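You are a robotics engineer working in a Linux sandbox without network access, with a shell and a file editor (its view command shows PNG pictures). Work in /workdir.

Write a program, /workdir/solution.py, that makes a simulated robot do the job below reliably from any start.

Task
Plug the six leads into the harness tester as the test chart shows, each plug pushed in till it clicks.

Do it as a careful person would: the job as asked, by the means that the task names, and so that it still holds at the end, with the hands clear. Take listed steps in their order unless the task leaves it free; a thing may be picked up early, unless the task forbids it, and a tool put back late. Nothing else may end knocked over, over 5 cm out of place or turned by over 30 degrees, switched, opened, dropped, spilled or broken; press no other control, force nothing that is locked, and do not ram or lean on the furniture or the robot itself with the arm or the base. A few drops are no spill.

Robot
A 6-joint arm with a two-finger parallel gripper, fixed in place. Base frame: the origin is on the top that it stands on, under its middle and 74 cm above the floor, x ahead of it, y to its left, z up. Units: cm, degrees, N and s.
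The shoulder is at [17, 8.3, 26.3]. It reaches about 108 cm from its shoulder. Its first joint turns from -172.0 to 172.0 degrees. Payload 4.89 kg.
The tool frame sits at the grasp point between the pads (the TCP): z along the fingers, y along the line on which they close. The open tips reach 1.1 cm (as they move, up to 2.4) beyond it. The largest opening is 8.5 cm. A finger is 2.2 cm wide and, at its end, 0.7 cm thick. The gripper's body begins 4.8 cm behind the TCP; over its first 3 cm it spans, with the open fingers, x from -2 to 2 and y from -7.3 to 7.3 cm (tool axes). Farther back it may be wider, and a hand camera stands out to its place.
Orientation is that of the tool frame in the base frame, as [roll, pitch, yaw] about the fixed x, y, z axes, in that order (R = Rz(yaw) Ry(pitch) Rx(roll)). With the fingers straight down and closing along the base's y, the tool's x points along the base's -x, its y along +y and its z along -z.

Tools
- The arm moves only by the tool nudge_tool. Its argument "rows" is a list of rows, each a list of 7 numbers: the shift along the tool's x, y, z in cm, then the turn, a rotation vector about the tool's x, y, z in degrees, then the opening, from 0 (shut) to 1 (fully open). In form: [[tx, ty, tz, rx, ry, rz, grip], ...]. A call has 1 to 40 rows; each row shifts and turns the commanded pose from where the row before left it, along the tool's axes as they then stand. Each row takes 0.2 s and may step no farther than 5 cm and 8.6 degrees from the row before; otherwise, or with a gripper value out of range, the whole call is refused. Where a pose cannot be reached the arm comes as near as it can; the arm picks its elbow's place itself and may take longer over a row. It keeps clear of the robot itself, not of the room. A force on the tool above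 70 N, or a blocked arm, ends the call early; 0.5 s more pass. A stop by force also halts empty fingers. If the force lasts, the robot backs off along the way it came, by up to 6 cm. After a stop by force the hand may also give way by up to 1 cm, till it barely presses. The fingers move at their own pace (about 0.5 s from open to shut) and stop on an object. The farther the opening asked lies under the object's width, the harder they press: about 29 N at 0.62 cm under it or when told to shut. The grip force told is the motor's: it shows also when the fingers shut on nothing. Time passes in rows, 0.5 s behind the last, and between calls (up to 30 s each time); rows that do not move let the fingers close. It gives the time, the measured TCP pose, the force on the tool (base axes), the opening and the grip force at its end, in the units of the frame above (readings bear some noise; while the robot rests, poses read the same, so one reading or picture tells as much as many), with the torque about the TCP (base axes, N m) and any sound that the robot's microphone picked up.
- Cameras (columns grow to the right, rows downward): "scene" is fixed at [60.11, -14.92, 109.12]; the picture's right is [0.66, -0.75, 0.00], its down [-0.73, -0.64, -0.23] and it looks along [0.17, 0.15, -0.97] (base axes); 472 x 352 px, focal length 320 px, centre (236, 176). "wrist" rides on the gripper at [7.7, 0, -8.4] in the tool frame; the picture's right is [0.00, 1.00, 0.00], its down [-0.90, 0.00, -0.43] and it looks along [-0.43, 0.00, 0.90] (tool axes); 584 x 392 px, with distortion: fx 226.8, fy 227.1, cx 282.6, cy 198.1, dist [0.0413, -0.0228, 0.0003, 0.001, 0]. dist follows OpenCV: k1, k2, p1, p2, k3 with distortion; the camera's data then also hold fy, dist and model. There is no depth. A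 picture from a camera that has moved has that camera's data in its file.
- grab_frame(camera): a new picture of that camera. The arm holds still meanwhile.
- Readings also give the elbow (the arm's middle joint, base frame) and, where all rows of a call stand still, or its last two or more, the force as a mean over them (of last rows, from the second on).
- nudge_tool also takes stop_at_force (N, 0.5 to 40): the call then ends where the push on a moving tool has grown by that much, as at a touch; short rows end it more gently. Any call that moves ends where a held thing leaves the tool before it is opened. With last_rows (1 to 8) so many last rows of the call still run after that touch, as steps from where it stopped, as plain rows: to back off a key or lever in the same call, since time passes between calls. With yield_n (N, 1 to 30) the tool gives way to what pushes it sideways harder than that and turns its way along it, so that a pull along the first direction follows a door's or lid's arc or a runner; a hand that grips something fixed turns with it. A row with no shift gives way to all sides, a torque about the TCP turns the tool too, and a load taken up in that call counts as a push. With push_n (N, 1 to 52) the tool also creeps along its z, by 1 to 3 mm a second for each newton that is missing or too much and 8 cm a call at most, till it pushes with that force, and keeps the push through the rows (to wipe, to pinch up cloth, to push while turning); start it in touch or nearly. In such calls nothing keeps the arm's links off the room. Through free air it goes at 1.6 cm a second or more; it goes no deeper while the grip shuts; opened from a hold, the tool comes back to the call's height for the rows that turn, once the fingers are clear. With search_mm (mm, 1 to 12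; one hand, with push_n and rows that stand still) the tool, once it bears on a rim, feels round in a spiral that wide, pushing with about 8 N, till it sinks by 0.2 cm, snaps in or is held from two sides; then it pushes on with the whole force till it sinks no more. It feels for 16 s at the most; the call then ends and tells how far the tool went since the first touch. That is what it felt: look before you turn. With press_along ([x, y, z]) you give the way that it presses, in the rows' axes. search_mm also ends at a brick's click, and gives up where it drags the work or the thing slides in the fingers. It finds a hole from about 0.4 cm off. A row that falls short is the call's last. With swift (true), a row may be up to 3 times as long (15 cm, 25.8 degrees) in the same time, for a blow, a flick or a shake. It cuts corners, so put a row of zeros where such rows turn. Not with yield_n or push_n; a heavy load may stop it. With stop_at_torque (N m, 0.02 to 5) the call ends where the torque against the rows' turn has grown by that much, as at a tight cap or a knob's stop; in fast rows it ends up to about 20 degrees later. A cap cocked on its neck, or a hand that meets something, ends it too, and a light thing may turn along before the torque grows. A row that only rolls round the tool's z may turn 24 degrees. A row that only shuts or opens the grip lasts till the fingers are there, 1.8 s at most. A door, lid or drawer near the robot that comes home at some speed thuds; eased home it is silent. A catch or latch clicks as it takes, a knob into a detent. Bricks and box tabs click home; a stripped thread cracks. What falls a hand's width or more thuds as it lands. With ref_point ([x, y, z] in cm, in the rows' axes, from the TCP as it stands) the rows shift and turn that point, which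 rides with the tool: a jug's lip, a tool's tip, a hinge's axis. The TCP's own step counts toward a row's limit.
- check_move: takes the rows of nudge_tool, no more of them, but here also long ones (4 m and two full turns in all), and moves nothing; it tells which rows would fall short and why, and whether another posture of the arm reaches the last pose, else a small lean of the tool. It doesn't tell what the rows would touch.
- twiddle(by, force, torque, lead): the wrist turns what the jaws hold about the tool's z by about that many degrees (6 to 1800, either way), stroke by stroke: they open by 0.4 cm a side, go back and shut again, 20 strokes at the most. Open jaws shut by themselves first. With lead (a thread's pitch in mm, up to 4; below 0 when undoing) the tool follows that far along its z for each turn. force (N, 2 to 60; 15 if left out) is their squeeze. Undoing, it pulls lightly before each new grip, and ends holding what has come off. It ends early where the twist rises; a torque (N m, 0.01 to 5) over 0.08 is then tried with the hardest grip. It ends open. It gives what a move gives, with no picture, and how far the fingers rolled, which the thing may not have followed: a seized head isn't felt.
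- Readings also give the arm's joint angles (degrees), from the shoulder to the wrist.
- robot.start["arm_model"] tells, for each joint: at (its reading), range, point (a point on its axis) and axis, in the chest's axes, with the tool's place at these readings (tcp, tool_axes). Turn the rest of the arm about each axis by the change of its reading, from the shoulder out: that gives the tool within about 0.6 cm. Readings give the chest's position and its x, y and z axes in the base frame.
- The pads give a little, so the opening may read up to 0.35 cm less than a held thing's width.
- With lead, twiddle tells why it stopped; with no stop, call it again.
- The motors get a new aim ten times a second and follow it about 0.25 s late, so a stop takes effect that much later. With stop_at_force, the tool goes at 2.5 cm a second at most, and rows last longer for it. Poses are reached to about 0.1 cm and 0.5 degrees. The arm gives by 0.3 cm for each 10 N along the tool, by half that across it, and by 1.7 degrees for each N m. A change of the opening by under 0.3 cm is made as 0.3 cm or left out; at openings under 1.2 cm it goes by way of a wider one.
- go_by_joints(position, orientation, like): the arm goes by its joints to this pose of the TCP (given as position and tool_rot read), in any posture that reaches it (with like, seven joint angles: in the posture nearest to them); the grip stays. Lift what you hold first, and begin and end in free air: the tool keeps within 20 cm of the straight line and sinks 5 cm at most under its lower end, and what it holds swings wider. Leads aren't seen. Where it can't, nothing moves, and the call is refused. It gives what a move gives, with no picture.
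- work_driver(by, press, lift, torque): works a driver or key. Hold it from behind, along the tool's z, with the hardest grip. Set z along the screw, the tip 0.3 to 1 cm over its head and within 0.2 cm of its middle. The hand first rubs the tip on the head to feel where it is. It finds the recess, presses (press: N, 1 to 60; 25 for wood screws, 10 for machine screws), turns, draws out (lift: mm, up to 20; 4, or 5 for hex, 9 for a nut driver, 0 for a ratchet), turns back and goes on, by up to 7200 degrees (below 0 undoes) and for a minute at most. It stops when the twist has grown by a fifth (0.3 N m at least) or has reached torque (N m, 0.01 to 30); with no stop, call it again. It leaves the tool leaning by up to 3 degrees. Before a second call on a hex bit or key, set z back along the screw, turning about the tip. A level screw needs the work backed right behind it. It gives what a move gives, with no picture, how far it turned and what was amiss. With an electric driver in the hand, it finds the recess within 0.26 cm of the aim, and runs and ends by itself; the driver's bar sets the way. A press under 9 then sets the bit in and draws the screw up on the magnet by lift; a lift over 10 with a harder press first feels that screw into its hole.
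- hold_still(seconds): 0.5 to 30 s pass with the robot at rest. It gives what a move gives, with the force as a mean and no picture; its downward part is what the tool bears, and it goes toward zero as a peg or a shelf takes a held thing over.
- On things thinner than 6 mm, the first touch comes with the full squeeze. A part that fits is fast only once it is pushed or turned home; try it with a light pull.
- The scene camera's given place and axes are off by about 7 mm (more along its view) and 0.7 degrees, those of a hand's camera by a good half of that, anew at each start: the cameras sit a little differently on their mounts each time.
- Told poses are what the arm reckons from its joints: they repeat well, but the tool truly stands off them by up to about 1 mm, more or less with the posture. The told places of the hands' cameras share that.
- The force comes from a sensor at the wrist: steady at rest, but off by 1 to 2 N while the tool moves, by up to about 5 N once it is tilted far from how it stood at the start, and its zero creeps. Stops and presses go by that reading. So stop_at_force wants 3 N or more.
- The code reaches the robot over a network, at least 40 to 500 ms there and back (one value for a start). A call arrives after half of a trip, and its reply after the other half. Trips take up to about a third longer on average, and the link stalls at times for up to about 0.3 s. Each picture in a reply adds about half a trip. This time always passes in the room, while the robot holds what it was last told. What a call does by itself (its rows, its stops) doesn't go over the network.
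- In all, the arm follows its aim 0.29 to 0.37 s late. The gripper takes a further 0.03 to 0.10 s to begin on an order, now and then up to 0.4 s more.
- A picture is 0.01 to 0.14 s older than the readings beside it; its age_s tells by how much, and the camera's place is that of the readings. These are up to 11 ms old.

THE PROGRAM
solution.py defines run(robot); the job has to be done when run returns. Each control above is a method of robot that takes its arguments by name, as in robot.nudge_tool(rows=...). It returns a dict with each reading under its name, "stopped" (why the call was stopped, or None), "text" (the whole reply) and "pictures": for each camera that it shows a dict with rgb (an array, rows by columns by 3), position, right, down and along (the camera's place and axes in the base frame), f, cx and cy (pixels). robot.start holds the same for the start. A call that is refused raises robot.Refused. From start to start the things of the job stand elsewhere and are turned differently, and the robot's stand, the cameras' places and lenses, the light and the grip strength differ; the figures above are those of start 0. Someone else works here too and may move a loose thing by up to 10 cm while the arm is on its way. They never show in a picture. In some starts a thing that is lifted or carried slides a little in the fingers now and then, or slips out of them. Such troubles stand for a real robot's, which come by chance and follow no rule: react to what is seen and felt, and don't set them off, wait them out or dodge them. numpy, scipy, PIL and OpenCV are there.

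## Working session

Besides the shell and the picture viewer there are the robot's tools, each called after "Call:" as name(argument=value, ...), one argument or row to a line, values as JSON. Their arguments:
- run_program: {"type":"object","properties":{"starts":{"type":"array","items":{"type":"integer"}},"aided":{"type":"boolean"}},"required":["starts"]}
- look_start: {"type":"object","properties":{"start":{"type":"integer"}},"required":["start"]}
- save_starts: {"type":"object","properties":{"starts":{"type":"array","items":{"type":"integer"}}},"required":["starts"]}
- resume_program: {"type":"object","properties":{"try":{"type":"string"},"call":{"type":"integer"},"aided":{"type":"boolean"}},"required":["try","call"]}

Start 0 reads:
clock: 0.0
position: [47.41, -32.63, 38.96]
tool_rot: [-180.0, 0.0, -180.0]
wrist_force: [0.0, 0.0, 0.0]
torque: [0.0, 0.0, 0.0]
grip_width: 8.52
grasp_force: 0.1
joint angles: [-53.0, 2.9, 0.0, 95.3, 98.3, 90.0, -53.0]
elbow: [7.91, -1.3, 68.71]
chest position: [-0.01, -0.0, 26.29]
chest axes: [[1.0, 0.0, 0.0], [0.0, 1.0, 0.0], [0.0, 0.0, 1.0]]
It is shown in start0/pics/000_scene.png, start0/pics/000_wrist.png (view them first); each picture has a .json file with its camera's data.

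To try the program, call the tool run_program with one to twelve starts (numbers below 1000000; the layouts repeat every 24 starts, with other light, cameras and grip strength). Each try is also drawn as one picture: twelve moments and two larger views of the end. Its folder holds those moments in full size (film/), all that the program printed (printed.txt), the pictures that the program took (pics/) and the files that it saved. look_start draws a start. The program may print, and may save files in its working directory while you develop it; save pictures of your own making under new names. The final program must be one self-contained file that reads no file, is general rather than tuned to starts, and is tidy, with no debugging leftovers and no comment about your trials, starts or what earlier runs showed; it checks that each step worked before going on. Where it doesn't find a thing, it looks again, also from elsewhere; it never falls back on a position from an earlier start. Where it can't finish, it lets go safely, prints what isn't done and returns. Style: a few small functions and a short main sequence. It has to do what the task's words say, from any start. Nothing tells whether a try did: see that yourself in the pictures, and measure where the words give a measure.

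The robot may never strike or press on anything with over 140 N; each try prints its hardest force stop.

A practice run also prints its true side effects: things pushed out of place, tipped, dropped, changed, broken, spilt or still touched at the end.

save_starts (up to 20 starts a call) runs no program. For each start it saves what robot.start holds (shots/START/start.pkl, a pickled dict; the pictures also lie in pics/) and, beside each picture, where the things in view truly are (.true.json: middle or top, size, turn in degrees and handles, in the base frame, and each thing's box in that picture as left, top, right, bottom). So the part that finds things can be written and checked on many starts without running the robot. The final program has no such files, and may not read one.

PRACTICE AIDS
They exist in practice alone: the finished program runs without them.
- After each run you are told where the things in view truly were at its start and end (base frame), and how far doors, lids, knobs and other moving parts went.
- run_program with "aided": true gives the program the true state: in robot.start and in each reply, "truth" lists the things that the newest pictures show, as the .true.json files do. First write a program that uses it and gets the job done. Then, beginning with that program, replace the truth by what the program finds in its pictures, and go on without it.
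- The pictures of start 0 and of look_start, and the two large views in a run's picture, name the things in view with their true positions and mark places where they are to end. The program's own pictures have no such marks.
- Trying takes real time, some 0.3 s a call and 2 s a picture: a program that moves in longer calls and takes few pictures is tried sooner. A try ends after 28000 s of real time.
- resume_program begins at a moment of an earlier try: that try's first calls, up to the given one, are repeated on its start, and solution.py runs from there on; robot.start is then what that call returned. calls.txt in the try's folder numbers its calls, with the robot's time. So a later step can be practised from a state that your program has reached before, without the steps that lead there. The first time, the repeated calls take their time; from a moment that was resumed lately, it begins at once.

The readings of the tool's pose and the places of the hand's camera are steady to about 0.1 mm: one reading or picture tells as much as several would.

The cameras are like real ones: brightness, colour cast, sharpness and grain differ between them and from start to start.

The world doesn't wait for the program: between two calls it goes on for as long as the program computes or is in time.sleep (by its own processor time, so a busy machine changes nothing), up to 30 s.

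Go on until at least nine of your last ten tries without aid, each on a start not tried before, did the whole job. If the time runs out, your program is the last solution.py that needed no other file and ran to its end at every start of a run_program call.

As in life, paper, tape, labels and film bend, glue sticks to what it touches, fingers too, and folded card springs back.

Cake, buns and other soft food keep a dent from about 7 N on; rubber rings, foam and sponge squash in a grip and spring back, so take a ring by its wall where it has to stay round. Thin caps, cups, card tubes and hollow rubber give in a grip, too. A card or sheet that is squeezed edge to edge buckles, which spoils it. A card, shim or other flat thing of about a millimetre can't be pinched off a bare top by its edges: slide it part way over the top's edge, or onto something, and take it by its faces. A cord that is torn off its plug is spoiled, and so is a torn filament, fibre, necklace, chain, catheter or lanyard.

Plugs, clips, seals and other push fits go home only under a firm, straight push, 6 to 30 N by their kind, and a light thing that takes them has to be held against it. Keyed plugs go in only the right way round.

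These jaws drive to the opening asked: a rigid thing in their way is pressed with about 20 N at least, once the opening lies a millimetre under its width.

View /workdir/start0/pics/000_scene.png

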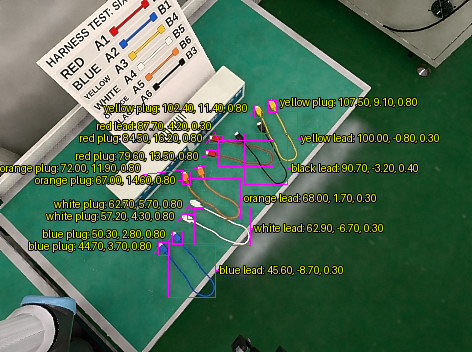

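View /workdir/start0/pics/000_wrist.png

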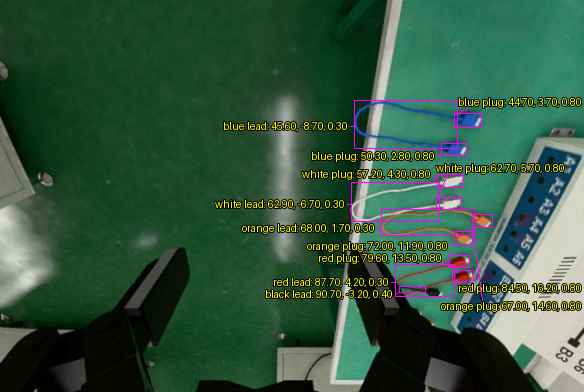

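```bash
cd /workdir; ls -laR . | head -50; cat start0/pics/*.json; nproc; python3 -c "import cv2, scipy, numpy; print(cv2.__version__, scipy.__version__, numpy.__version__)"
```

```text
.:
total 16
drwxr-xr-x  4 agent agent 4096 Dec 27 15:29 .
drwxr-xr-x 22 root  root  4096 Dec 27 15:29 ..
drwxr-xr-x  2 agent agent 4096 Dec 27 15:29 pics
drwxr-xr-x  3 agent agent 4096 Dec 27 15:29 start0

./pics:
total 8
drwxr-xr-x 2 agent agent 4096 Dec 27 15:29 .
drwxr-xr-x 4 agent agent 4096 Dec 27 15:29 ..

./start0:
total 12
drwxr-xr-x 3 agent agent 4096 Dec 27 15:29 .
drwxr-xr-x 4 agent agent 4096 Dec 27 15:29 ..
drwxr-xr-x 2 agent agent 4096 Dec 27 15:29 pics

./start0/pics:
total 616
drwxr-xr-x 2 agent agent   4096 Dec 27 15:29 .
drwxr-xr-x 3 agent agent   4096 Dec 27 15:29 ..
-rw-r--r-- 1 agent agent    197 Jan  1  1970 000_scene.json
-rw-r--r-- 1 agent agent 279333 Jan  1  1970 000_scene.png
-rw-r--r-- 1 agent agent    270 Jan  1  1970 000_wrist.json
-rw-r--r-- 1 agent agent 328139 Jan  1  1970 000_wrist.png
{"position": [60.11, -14.92, 109.12], "right": [0.6567, -0.7541, 0.0], "down": [-0.7344, -0.6395, -0.2272], "along": [0.1713, 0.1492, -0.9739], "f": 320.1, "cx": 236.0, "cy": 176.0, "age_s": 0.042}{"position": [39.79, -32.67, 47.47], "right": [0.0001, 1.0, -0.002], "down": [0.9031, 0.0009, 0.4295], "along": [0.4295, -0.0019, -0.9031], "f": 226.8, "cx": 282.6, "cy": 198.1, "fy": 227.1, "dist": [0.0413, -0.0228, 0.0003, 0.001, 0], "model": "radial", "age_s": 0.046}2
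4.12.0 1.16.1 2.3.5
```

Call:
save_starts(
  starts=[0,1,2,3,4,5,6,7,8,9,10,11],
)

```text
shots/0: start.pkl, pics/000_scene.true.json, pics/000_wrist.true.json
shots/1: start.pkl, pics/000_scene.true.json, pics/000_wrist.true.json
shots/2: start.pkl, pics/000_scene.true.json, pics/000_wrist.true.json
shots/3: start.pkl, pics/000_scene.true.json, pics/000_wrist.true.json
shots/4: start.pkl, pics/000_scene.true.json, pics/000_wrist.true.json
shots/5: start.pkl, pics/000_scene.true.json, pics/000_wrist.true.json
shots/6: start.pkl, pics/000_scene.true.json, pics/000_wrist.true.json
shots/7: start.pkl, pics/000_scene.true.json, pics/000_wrist.true.json
shots/8: start.pkl, pics/000_scene.true.json, pics/000_wrist.true.json
shots/9: start.pkl, pics/000_scene.true.json, pics/000_wrist.true.json
shots/10: start.pkl, pics/000_scene.true.json, pics/000_wrist.true.json
shots/11: start.pkl, pics/000_scene.true.json, pics/000_wrist.true.json
```

Call:
look_start(
  start=1,
)

```text
clock: 0.0
position: [42.34, 22.59, 38.69]
tool_rot: [180.0, 0.0, -180.0]
wrist_force: [0.0, 0.0, 0.0]
torque: [0.0, 0.0, 0.0]
grip_width: 8.51
grasp_force: 0.0
joint angles: [13.6, -11.2, 0.0, 108.6, 97.5, 90.0, 13.6]
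elbow: [-2.19, -1.3, 68.0]
chest position: [-0.0, 0.02, 26.29]
chest axes: [[1.0, 0.0, 0.0], [0.0, 1.0, 0.0], [0.0, 0.0, 1.0]]
pictures: runs/002_start1/pics/000_scene.png, runs/002_start1/pics/000_wrist.png
```

```bash
cd /workdir; cat shots/0/pics/000_scene.true.json; echo; cat shots/0/pics/000_wrist.true.json; echo; ls shots/0/pics; python3 -c "
import pickle
s=pickle.load(open('shots/0/start.pkl','rb'))
for k,v in s.items():
    if k=='pictures':
        for c,p in v.items(): print(c,{a:(b if a!='rgb' else b.shape) for a,b in p.items()})
    else: print(k,repr(v))
"
```

```text
{"time_s": 0.0, "things": [{"name": "red lead", "centre": [87.7, 4.2, 0.3], "corners": [[93.3, -2.1, 0.2], [85.5, 14.3, 0.8], [80.5, 11.7, 0.8], [90.1, -4.0, 0.2]], "top_z": 0.8, "box": [218, 140, 273, 166]}, {"name": "red plug", "centre": [79.6, 13.5, 0.8], "size": [1.9, 1.6, 4.6], "yaw": 27.0, "tilt": 90, "foot_top_z": [0.0, 1.6], "box": [205, 150, 219, 157]}, {"name": "red plug", "centre": [84.5, 16.2, 0.8], "size": [1.9, 1.6, 4.6], "yaw": 28.0, "tilt": 90, "foot_top_z": [0.0, 1.6], "box": [209, 135, 222, 143]}, {"name": "blue lead", "centre": [45.6, -8.7, 0.3], "corners": [[49.9, 0.7, 0.8], [44.4, 1.6, 0.8], [42.6, -16.3, 0.2], [46.5, -16.9, 0.2]], "top_z": 0.8, "box": [168, 243, 215, 297]}, {"name": "blue plug", "centre": [44.7, 3.7, 0.8], "size": [1.9, 1.6, 4.6], "yaw": -9.0, "tilt": 90, "foot_top_z": [0.0, 1.6], "box": [158, 242, 169, 255]}, {"name": "blue plug", "centre": [50.3, 2.8, 0.8], "size": [1.9, 1.6, 4.6], "yaw": -9.0, "tilt": 90, "foot_top_z": [0.0, 1.6], "box": [172, 231, 182, 244]}, {"name": "yellow lead", "centre": [100.0, -0.8, 0.3], "corners": [[106.7, 7.1, 0.8], [101.6, 9.5, 0.8], [94.6, -7.1, 0.2], [98.3, -9.3, 0.2]], "top_z": 0.8, "box": [261, 111, 297, 161]}, {"name":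 "yellow plug", "centre": [102.4, 11.4, 0.8], "size": [1.9, 1.6, 4.6], "yaw": -24.0, "tilt": 90, "foot_top_z": [0.0, 1.6], "box": [254, 105, 263, 117]}, {"name": "yellow plug", "centre": [107.5, 9.1, 0.8], "size": [1.9, 1.6, 4.6], "yaw": -24.0, "tilt": 90, "foot_top_z": [0.0, 1.6], "box": [268, 100, 276, 112]}, {"name": "white lead", "centre": [62.9, -6.7, 0.3], "corners": [[67.0, -13.8, 0.2], [63.2, 3.7, 0.8], [57.8, 2.3, 0.8], [63.2, -15.1, 0.2]], "top_z": 0.8, "box": [194, 207, 250, 245]}, {"name": "white plug", "centre": [57.2, 4.3, 0.8], "size": [1.9, 1.6, 4.6], "yaw": 14.0, "tilt": 90, "foot_top_z": [0.0, 1.6], "box": [181, 214, 195, 223]}, {"name": "white plug", "centre": [62.7, 5.7, 0.8], "size": [1.9, 1.6, 4.6], "yaw": 14.0, "tilt": 90, "foot_top_z": [0.0, 1.6], "box": [189, 199, 203, 208]}, {"name": "orange lead", "centre": [68.0, 1.7, 0.3], "corners": [[70.5, -6.8, 0.2], [71.0, 10.1, 0.8], [66.0, 12.7, 0.8], [67.4, -6.8, 0.2]], "top_z": 0.8, "box": [187, 178, 240, 219]}, {"name": "orange plug", "centre": [67.0, 14.6, 0.8], "size": [1.9, 1.6, 4.6], "yaw": -28.0, "tilt": 90, "foot_top_z": [0.0, 1.6], "box": [182, 171, 190, 184]}, {"name": "orange plug", "centre": [72.0, 11.9, 0.8], "size": [1.9, 1.6, 4.6], "yaw": -28.0, "tilt": 90, "foot_top_z": [0.0, 1.6], "box": [197, 166, 205, 179]}, {"name": "black lead", "centre": [90.7, -3.2, 0.4], "corners": [[97.6, 4.5, 0.8], [90.0, 8.0, 0.8], [86.3, -10.4, 0.3], [90.3, -11.3, 0.2]], "top_z": 0.8, "box": [244, 133, 287, 184]}]}
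{"time_s": 0.0, "things": [{"name": "red lead", "centre": [87.7, 4.2, 0.3], "corners": [[93.3, -2.1, 0.2], [85.5, 14.3, 0.8], [80.5, 11.7, 0.8], [90.1, -4.0, 0.2]], "top_z": 0.8, "box": [395, 264, 454, 296]}, {"name": "red plug", "centre": [79.6, 13.5, 0.8], "size": [1.9, 1.6, 4.6], "yaw": 27.0, "tilt": 90, "foot_top_z": [0.0, 1.6], "box": [448, 255, 469, 267]}, {"name": "red plug", "centre": [84.5, 16.2, 0.8], "size": [1.9, 1.6, 4.6], "yaw": 28.0, "tilt": 90, "foot_top_z": [0.0, 1.6], "box": [452, 270, 473, 282]}, {"name": "blue lead", "centre": [45.6, -8.7, 0.3], "corners": [[49.9, 0.7, 0.8], [44.4, 1.6, 0.8], [42.6, -16.3, 0.2], [46.5, -16.9, 0.2]], "top_z": 0.8, "box": [354, 100, 457, 148]}, {"name": "blue plug", "centre": [44.7, 3.7, 0.8], "size": [1.9, 1.6, 4.6], "yaw": -9.0, "tilt": 90, "foot_top_z": [0.0, 1.6], "box": [454, 113, 481, 127]}, {"name": "blue plug", "centre": [50.3, 2.8, 0.8], "size": [1.9, 1.6, 4.6], "yaw": -9.0, "tilt": 90, "foot_top_z": [0.0, 1.6], "box": [441, 143, 466, 155]}, {"name": "yellow lead", "centre": [100.0, -0.8, 0.3], "corners": [[106.7, 7.1, 0.8], [101.6, 9.5, 0.8], [94.6, -7.1, 0.2], [98.3, -9.3, 0.2]], "top_z": 0.8}, {"name": "yellow plug", "centre": [102.4, 11.4, 0.8], "size": [1.9, 1.6, 4.6], "yaw": -24.0, "tilt": 90, "foot_top_z": [0.0, 1.6]}, {"name": "yellow plug", "centre": [107.5, 9.1, 0.8], "size": [1.9, 1.6, 4.6], "yaw": -24.0, "tilt": 90, "foot_top_z": [0.0, 1.6]}, {"name": "white lead", "centre": [62.9, -6.7, 0.3], "corners": [[67.0, -13.8, 0.2], [63.2, 3.7, 0.8], [57.8, 2.3, 0.8], [63.2, -15.1, 0.2]], "top_z": 0.8, "box": [351, 182, 439, 221]}, {"name": "white plug", "centre": [57.2, 4.3, 0.8], "size": [1.9, 1.6, 4.6], "yaw": 14.0, "tilt": 90, "foot_top_z": [0.0, 1.6], "box": [437, 174, 463, 187]}, {"name": "white plug",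 "centre": [62.7, 5.7, 0.8], "size": [1.9, 1.6, 4.6], "yaw": 14.0, "tilt": 90, "foot_top_z": [0.0, 1.6], "box": [436, 197, 461, 209]}, {"name": "orange lead", "centre": [68.0, 1.7, 0.3], "corners": [[70.5, -6.8, 0.2], [71.0, 10.1, 0.8], [66.0, 12.7, 0.8], [67.4, -6.8, 0.2]], "top_z": 0.8, "box": [381, 209, 474, 235]}, {"name": "orange plug", "centre": [67.0, 14.6, 0.8], "size": [1.9, 1.6, 4.6], "yaw": -28.0, "tilt": 90, "foot_top_z": [0.0, 1.6], "box": [472, 214, 492, 227]}, {"name": "orange plug", "centre": [72.0, 11.9, 0.8], "size": [1.9, 1.6, 4.6], "yaw": -28.0, "tilt": 90, "foot_top_z": [0.0, 1.6], "box": [454, 231, 472, 244]}, {"name": "black lead", "centre": [90.7, -3.2, 0.4], "corners": [[97.6, 4.5, 0.8], [90.0, 8.0, 0.8], [86.3, -10.4, 0.3], [90.3, -11.3, 0.2]], "top_z": 0.8, "box": [399, 286, 425, 292]}]}
000_scene.json
000_scene.png
000_scene.true.json
000_wrist.json
000_wrist.png
000_wrist.true.json
stopped None
text 'clock: 0.0\nposition: [47.41, -32.63, 38.96]\ntool_rot: [-180.0, 0.0, -180.0]\nwrist_force: [0.0, 0.0, 0.0]\ntorque: [0.0, 0.0, 0.0]\ngrip_width: 8.52\ngrasp_force: 0.1\njoint angles: [-53.0, 2.9, 0.0, 95.3, 98.3, 90.0, -53.0]\nelbow: [7.91, -1.3, 68.71]\nchest position: [-0.01, -0.0, 26.29]\nchest axes: [[1.0, 0.0, 0.0], [0.0, 1.0, 0.0], [0.0, 0.0, 1.0]]'
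clock 0.0
position [47.41, -32.63, 38.96]
tool_rot [-180.0, 0.0, -180.0]
wrist_force [0.0, 0.0, 0.0]
torque [0.0, 0.0, 0.0]
grip_width 8.52
grasp_force 0.1
joint angles [-53.0, 2.9, 0.0, 95.3, 98.3, 90.0, -53.0]
elbow [7.91, -1.3, 68.71]
chest position [-0.01, -0.0, 26.29]
chest axes [[1.0, 0.0, 0.0], [0.0, 1.0, 0.0], [0.0, 0.0, 1.0]]
scene {'position': array([ 60.11, -14.92, 109.12]), 'right': array([ 0.6567, -0.7541,  0.    ]), 'down': array([-0.7344, -0.6395, -0.2272]), 'along': array([ 0.1713,  0.1492, -0.9739]), 'f': 320.1, 'cx': 236.0, 'cy': 176.0, 'age_s': 0.042, 'rgb': (352, 472, 3)}
wrist {'position': array([ 39.79, -32.67,  47.47]), 'right': array([ 1.e-04,  1.e+00, -2.e-03]), 'down': array([9.031e-01, 9.000e-04, 4.295e-01]), 'along': array([ 0.4295, -0.0019, -0.9031]), 'f': 226.8, 'cx': 282.6, 'cy': 198.1, 'fy': 227.1, 'dist': array([ 0.0413, -0.0228,  0.0003,  0.001 ,  0.    ]), 'model': 'radial', 'age_s': 0.046, 'rgb': (392, 584, 3)}
arm_model {'at': [-52.97, 2.92, 0.0, 95.28, 98.25, 90.01, -52.97], 'range': [[-170.0, 170.0], [-95.0, 112.0], [0.0, 0.0], [2.0, 164.0], [-66.0, 273.0], [-170.0, 170.0], [-175.0, 175.0]], 'point': [[6.0, 0.0, 0.0], [17.02, 8.31, 0.0], [17.02, 8.31, 0.0], [7.86, -1.31, 42.45], [31.23, -32.28, 36.86], [41.37, -24.63, 36.86], [47.39, -32.63, 26.86]], 'axis': [[0.0, 0.0, 1.0], [0.7983, 0.6022, 0.0], [0.0, 0.0, 0.0], [0.7983, 0.6022, 0.0], [-0.7983, -0.6022, 0.0], [-0.6022, 0.7983, -0.0009], [0.0004, -0.0008, -1.0]], 'slides': [False, False, False, False, False, False, False], 'tcp': [47.4, -32.64, 12.66], 'tool_axes': [[-1.0, 0.0001, -0.0004], [0.0001, 1.0, -0.0008], [0.0004, -0.0008, -1.0]]}
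```

```bash
cd /workdir; mkdir -p tmp; python3 -c "
import pickle,cv2,numpy as np
for g in range(3):
  ims=[]
  for i in range(4*g,4*g+4):
    s=pickle.load(open(f'shots/{i}/start.pkl','rb'))
    im=s['pictures']['scene']['rgb'][...,::-1]
    print(i,im.shape,s['position'],s['tool_rot'],s['pictures']['scene']['position'],s['pictures']['scene']['along'],s['pictures']['scene']['f'],s['pictures']['wrist']['rgb'].shape)
    ims.append(cv2.resize(im,(944,704),interpolation=cv2.INTER_CUBIC))
  cv2.imwrite(f'tmp/m{g}.png',np.vstack([np.hstack(ims[:2]),np.hstack(ims[2:])]))
"
```

```text
0 (352, 472, 3) [47.41, -32.63, 38.96] [-180.0, 0.0, -180.0] [ 60.11 -14.92 109.12] [ 0.1713  0.1492 -0.9739] 320.1 (392, 584, 3)
1 (352, 472, 3) [42.34, 22.59, 38.69] [180.0, 0.0, -180.0] [ 40.45 -49.47  71.67] [ 0.5541  0.6476 -0.5231] 183.5 (392, 584, 3)
2 (352, 472, 3) [63.27, 0.9, 36.07] [-180.0, 0.0, 180.0] [  5.37 -64.52  71.55] [ 0.4423  0.5916 -0.6741] 229.3 (392, 584, 3)
3 (352, 472, 3) [56.38, -20.43, 38.45] [-180.0, 0.0, -180.0] [ 46.    -8.97 105.92] [ 0.2552  0.1368 -0.9571] 347.9 (392, 584, 3)
4 (352, 472, 3) [41.39, -17.38, 35.99] [180.0, 0.0, -180.0] [ 40.39 -64.41  55.68] [ 0.4778  0.7156 -0.5095] 221.6 (392, 584, 3)
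5 (352, 472, 3) [55.18, 21.94, 34.87] [180.0, 0.0, 180.0] [ 88.31 -11.03 103.61] [-0.1271  0.1254 -0.9839] 307.8 (392, 584, 3)
6 (352, 472, 3) [60.78, -14.52, 28.59] [180.0, -0.1, -180.0] [  5.64 -64.54  55.93] [ 0.7917  0.5685 -0.2237] 189.9 (392, 584, 3)
7 (352, 472, 3) [51.91, 10.19, 36.08] [180.0, -0.1, 179.9] [ 40.53 -64.56  55.67] [ 0.6533  0.5321 -0.5385] 181.2 (392, 584, 3)
8 (352, 472, 3) [58.46, -26.31, 34.61] [-180.0, 0.0, 180.0] [39.96 49.39 71.57] [-0.0527 -0.7443 -0.6658] 179.0 (392, 584, 3)
9 (352, 472, 3) [56.16, -19.0, 29.8] [180.0, 0.0, 179.9] [  5.48 -64.59  55.59] [ 0.5883  0.502  -0.634 ] 231.6 (392, 584, 3)
10 (352, 472, 3) [53.19, 9.15, 30.46] [180.0, 0.0, 179.9] [ 40.05 -49.32  71.66] [ 0.0656  0.8358 -0.5451] 212.8 (392, 584, 3)
11 (352, 472, 3) [45.36, 21.82, 34.17] [-179.9, 0.1, -179.7] [ 75.31 -12.63 106.12] [-0.0173  0.1898 -0.9817] 379.5 (392, 584, 3)
```

View /workdir/tmp/m0.png

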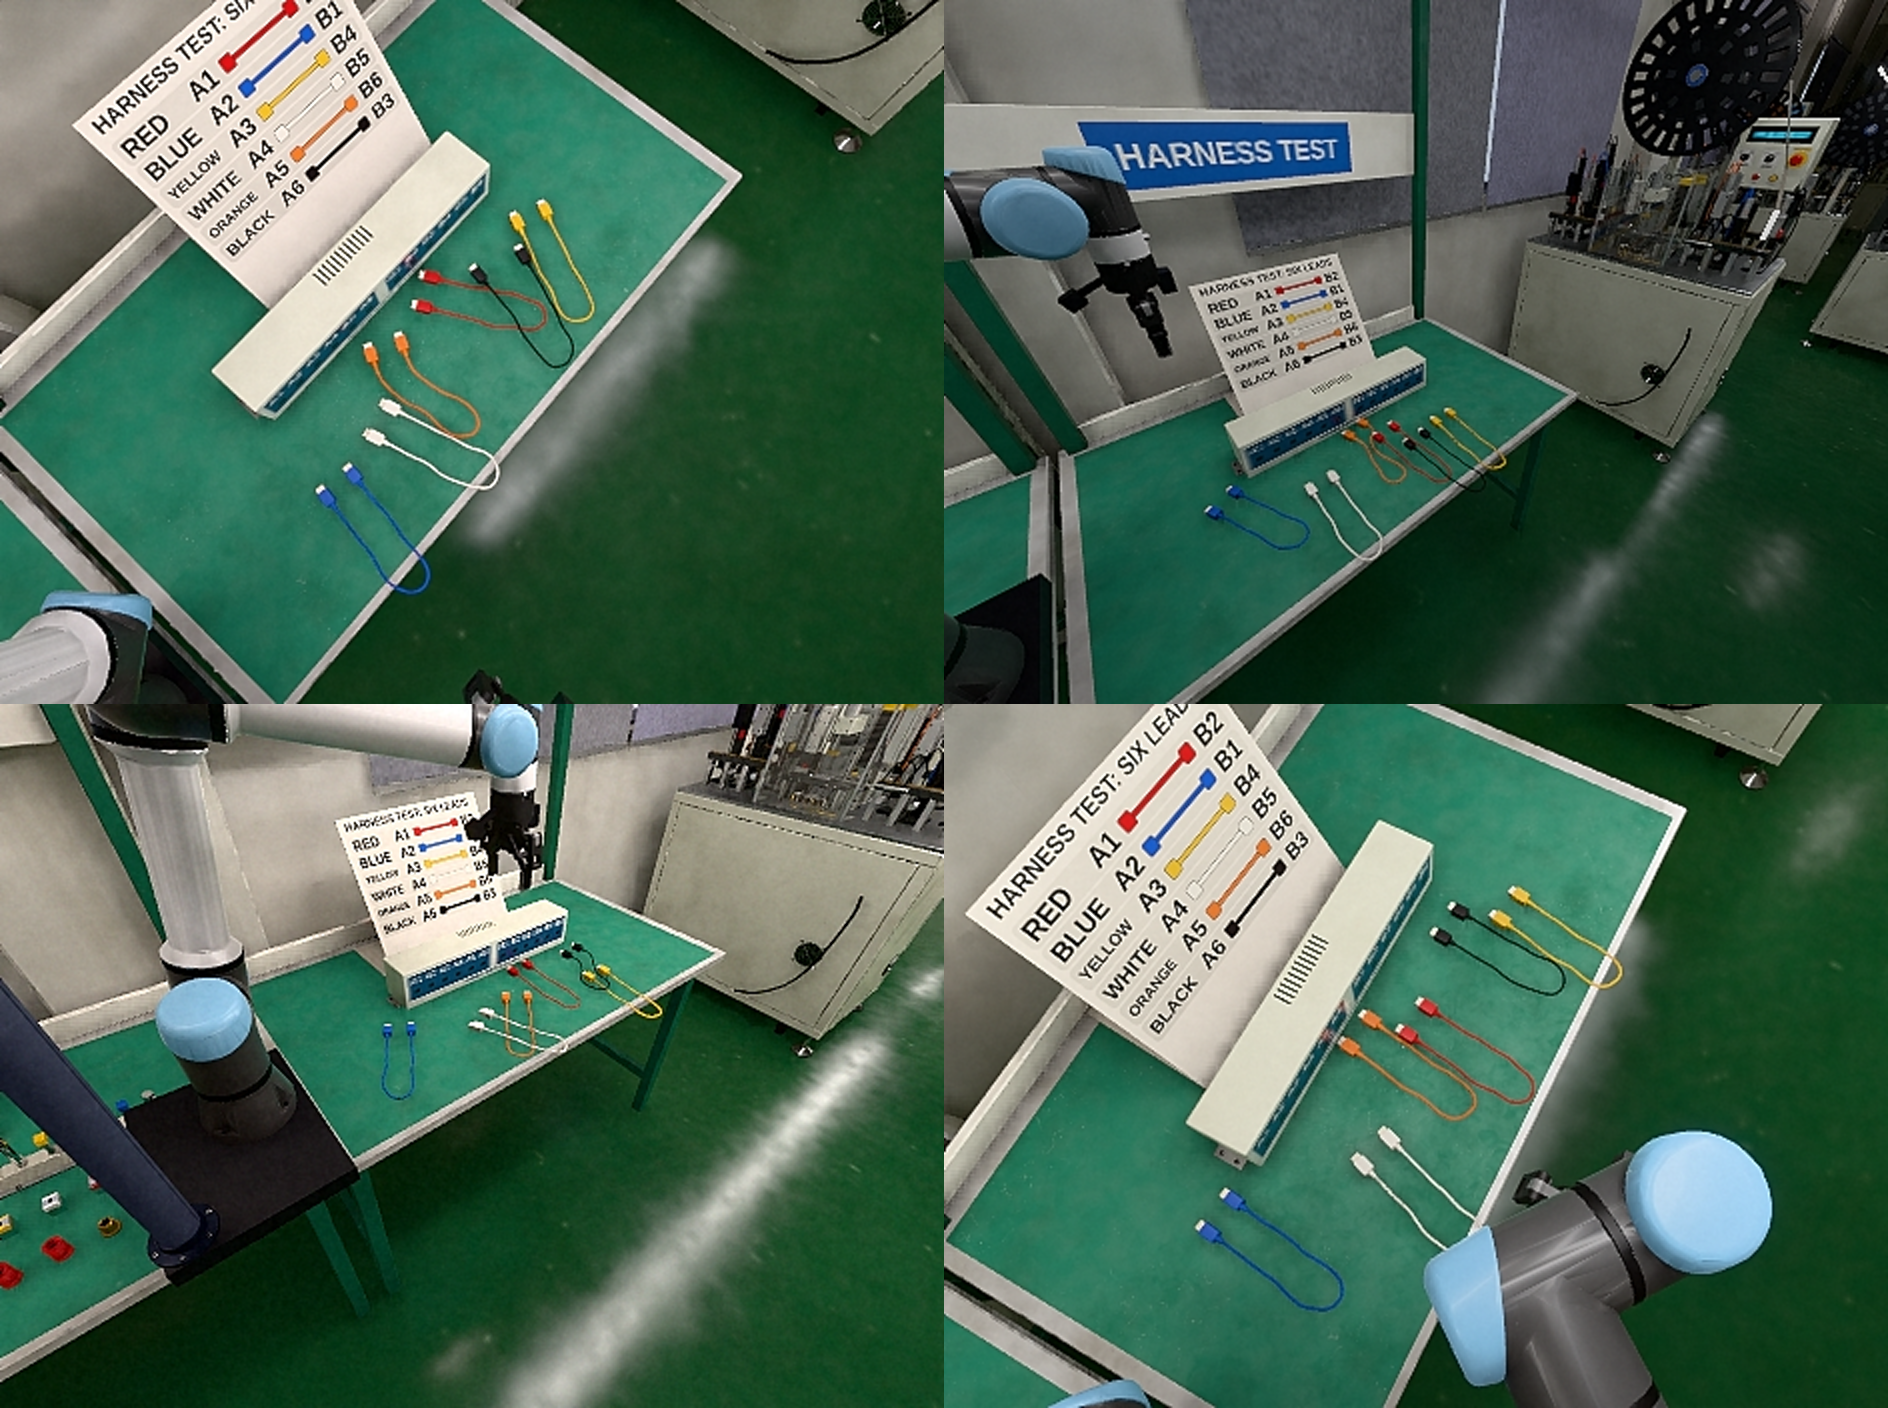

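View /workdir/tmp/m1.png

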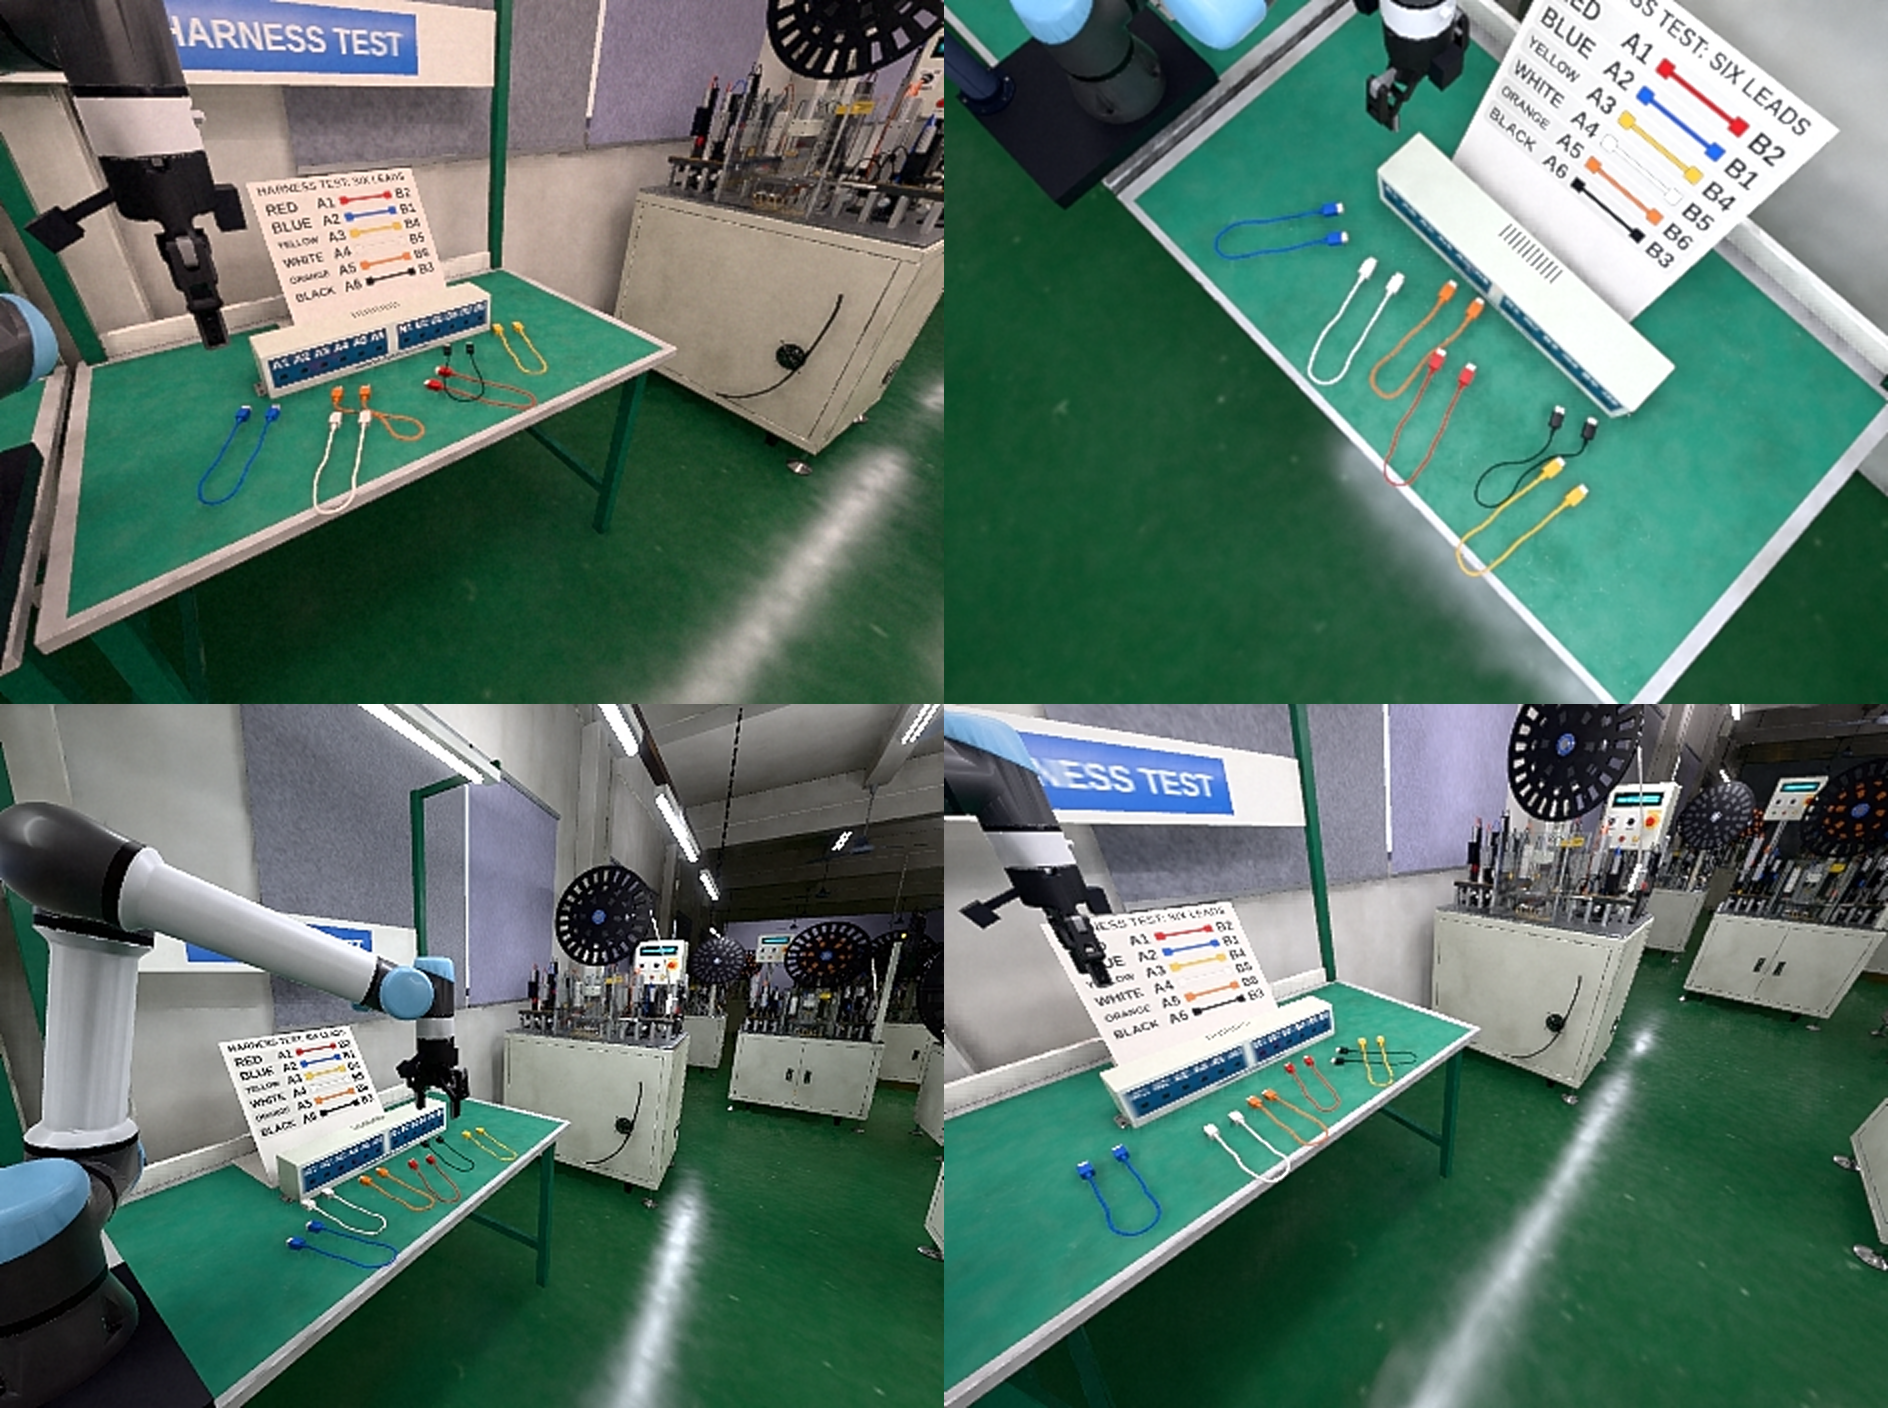

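View /workdir/tmp/m2.png

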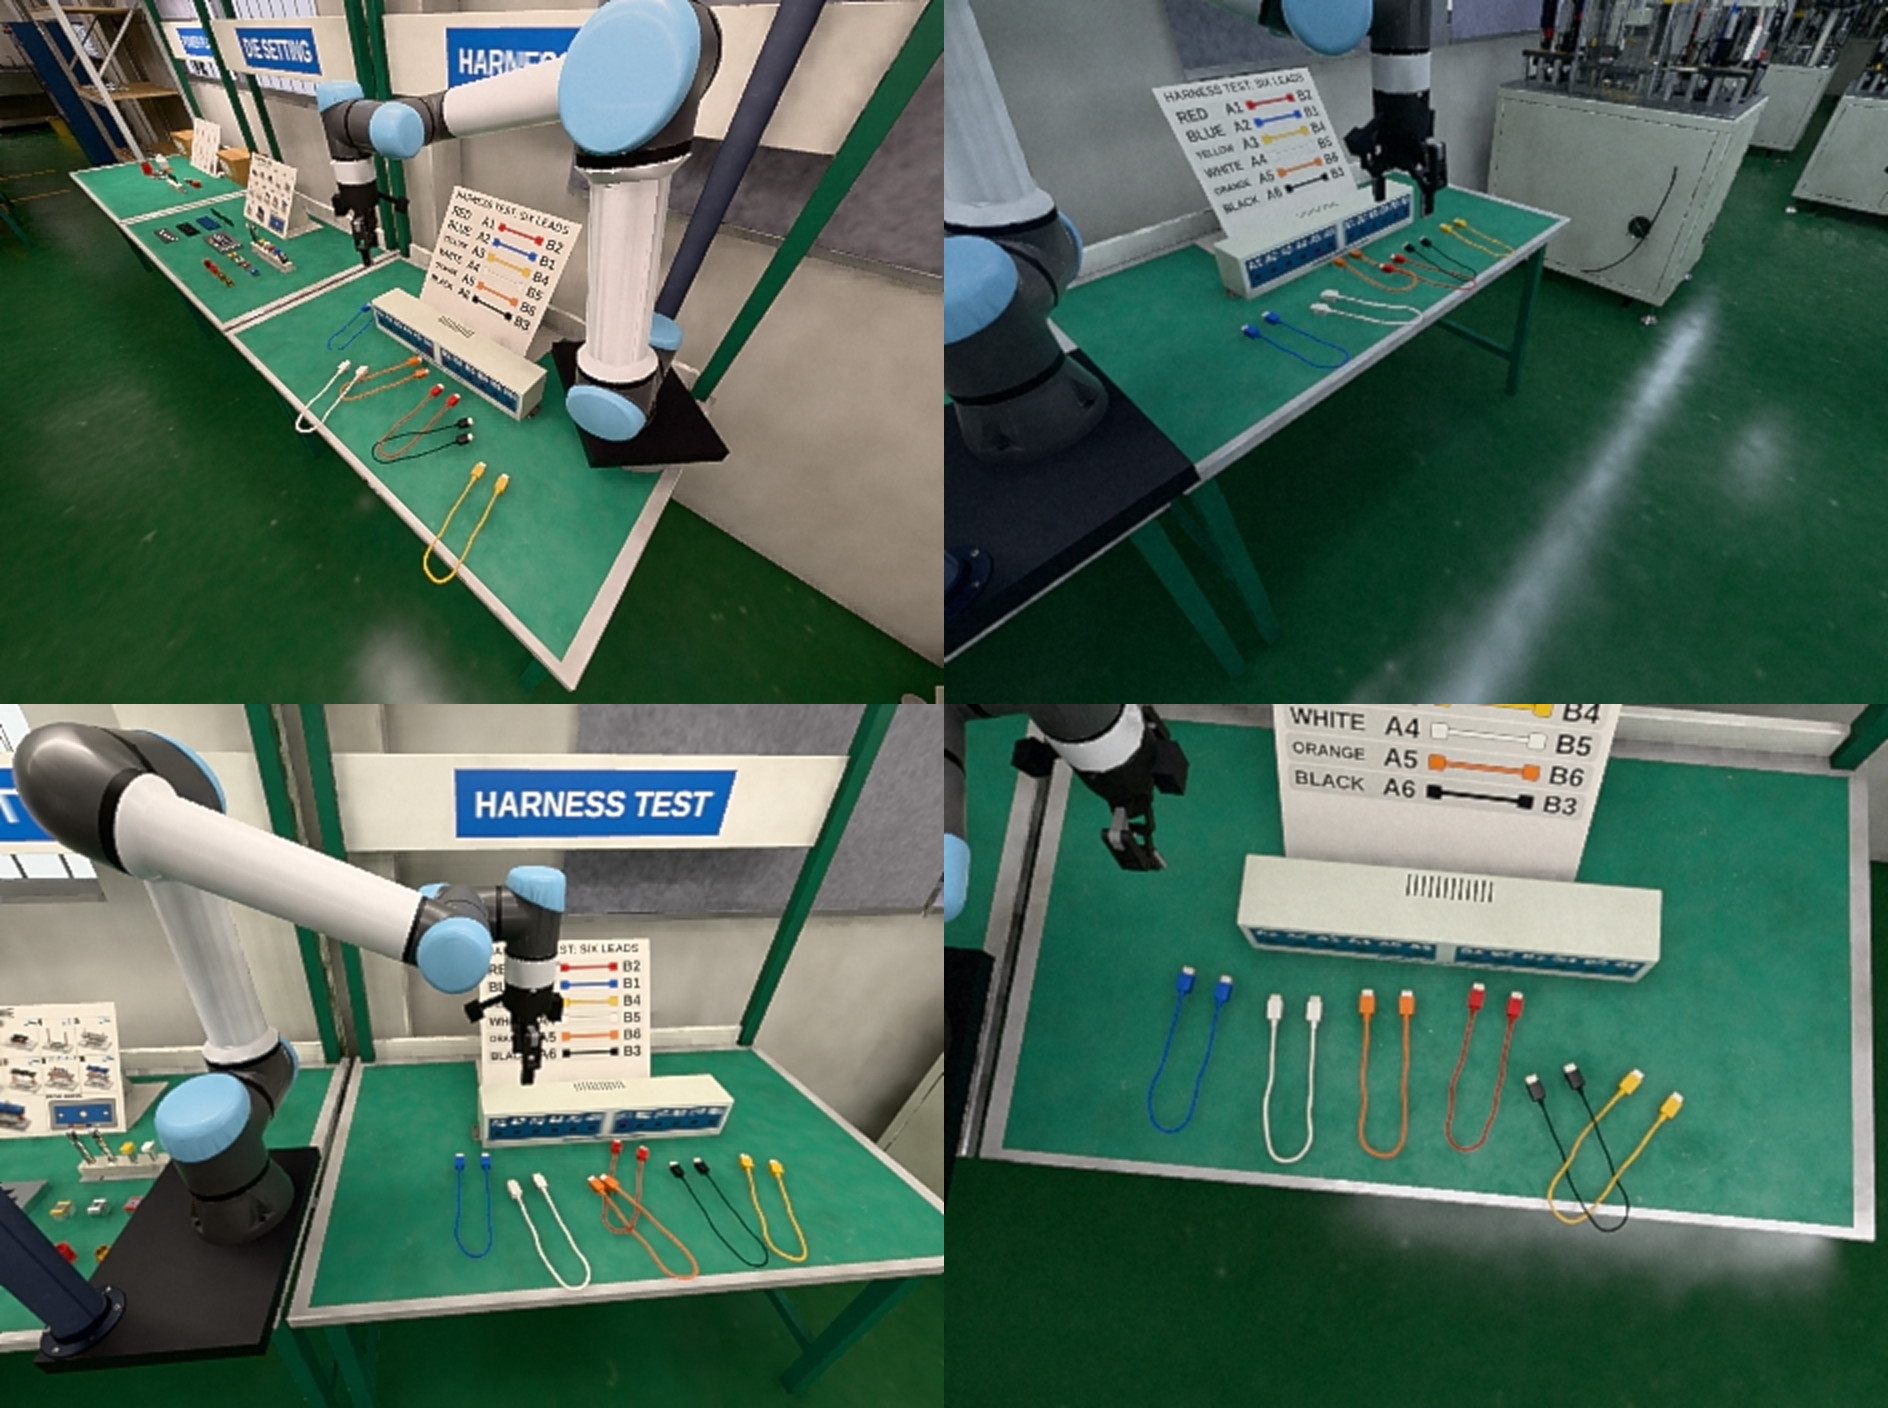

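Call:
save_starts(
  starts=[12,13,14,15,16,17,18,19,20,21,22,23],
)

```text
shots/12: start.pkl, pics/000_scene.true.json, pics/000_wrist.true.json
shots/13: start.pkl, pics/000_scene.true.json, pics/000_wrist.true.json
shots/14: start.pkl, pics/000_scene.true.json, pics/000_wrist.true.json
shots/15: start.pkl, pics/000_scene.true.json, pics/000_wrist.true.json
shots/16: start.pkl, pics/000_scene.true.json, pics/000_wrist.true.json
shots/17: start.pkl, pics/000_scene.true.json, pics/000_wrist.true.json
shots/18: start.pkl, pics/000_scene.true.json, pics/000_wrist.true.json
shots/19: start.pkl, pics/000_scene.true.json, pics/000_wrist.true.json
shots/20: start.pkl, pics/000_scene.true.json, pics/000_wrist.true.json
shots/21: start.pkl, pics/000_scene.true.json, pics/000_wrist.true.json
shots/22: start.pkl, pics/000_scene.true.json, pics/000_wrist.true.json
shots/23: start.pkl, pics/000_scene.true.json, pics/000_wrist.true.json
```

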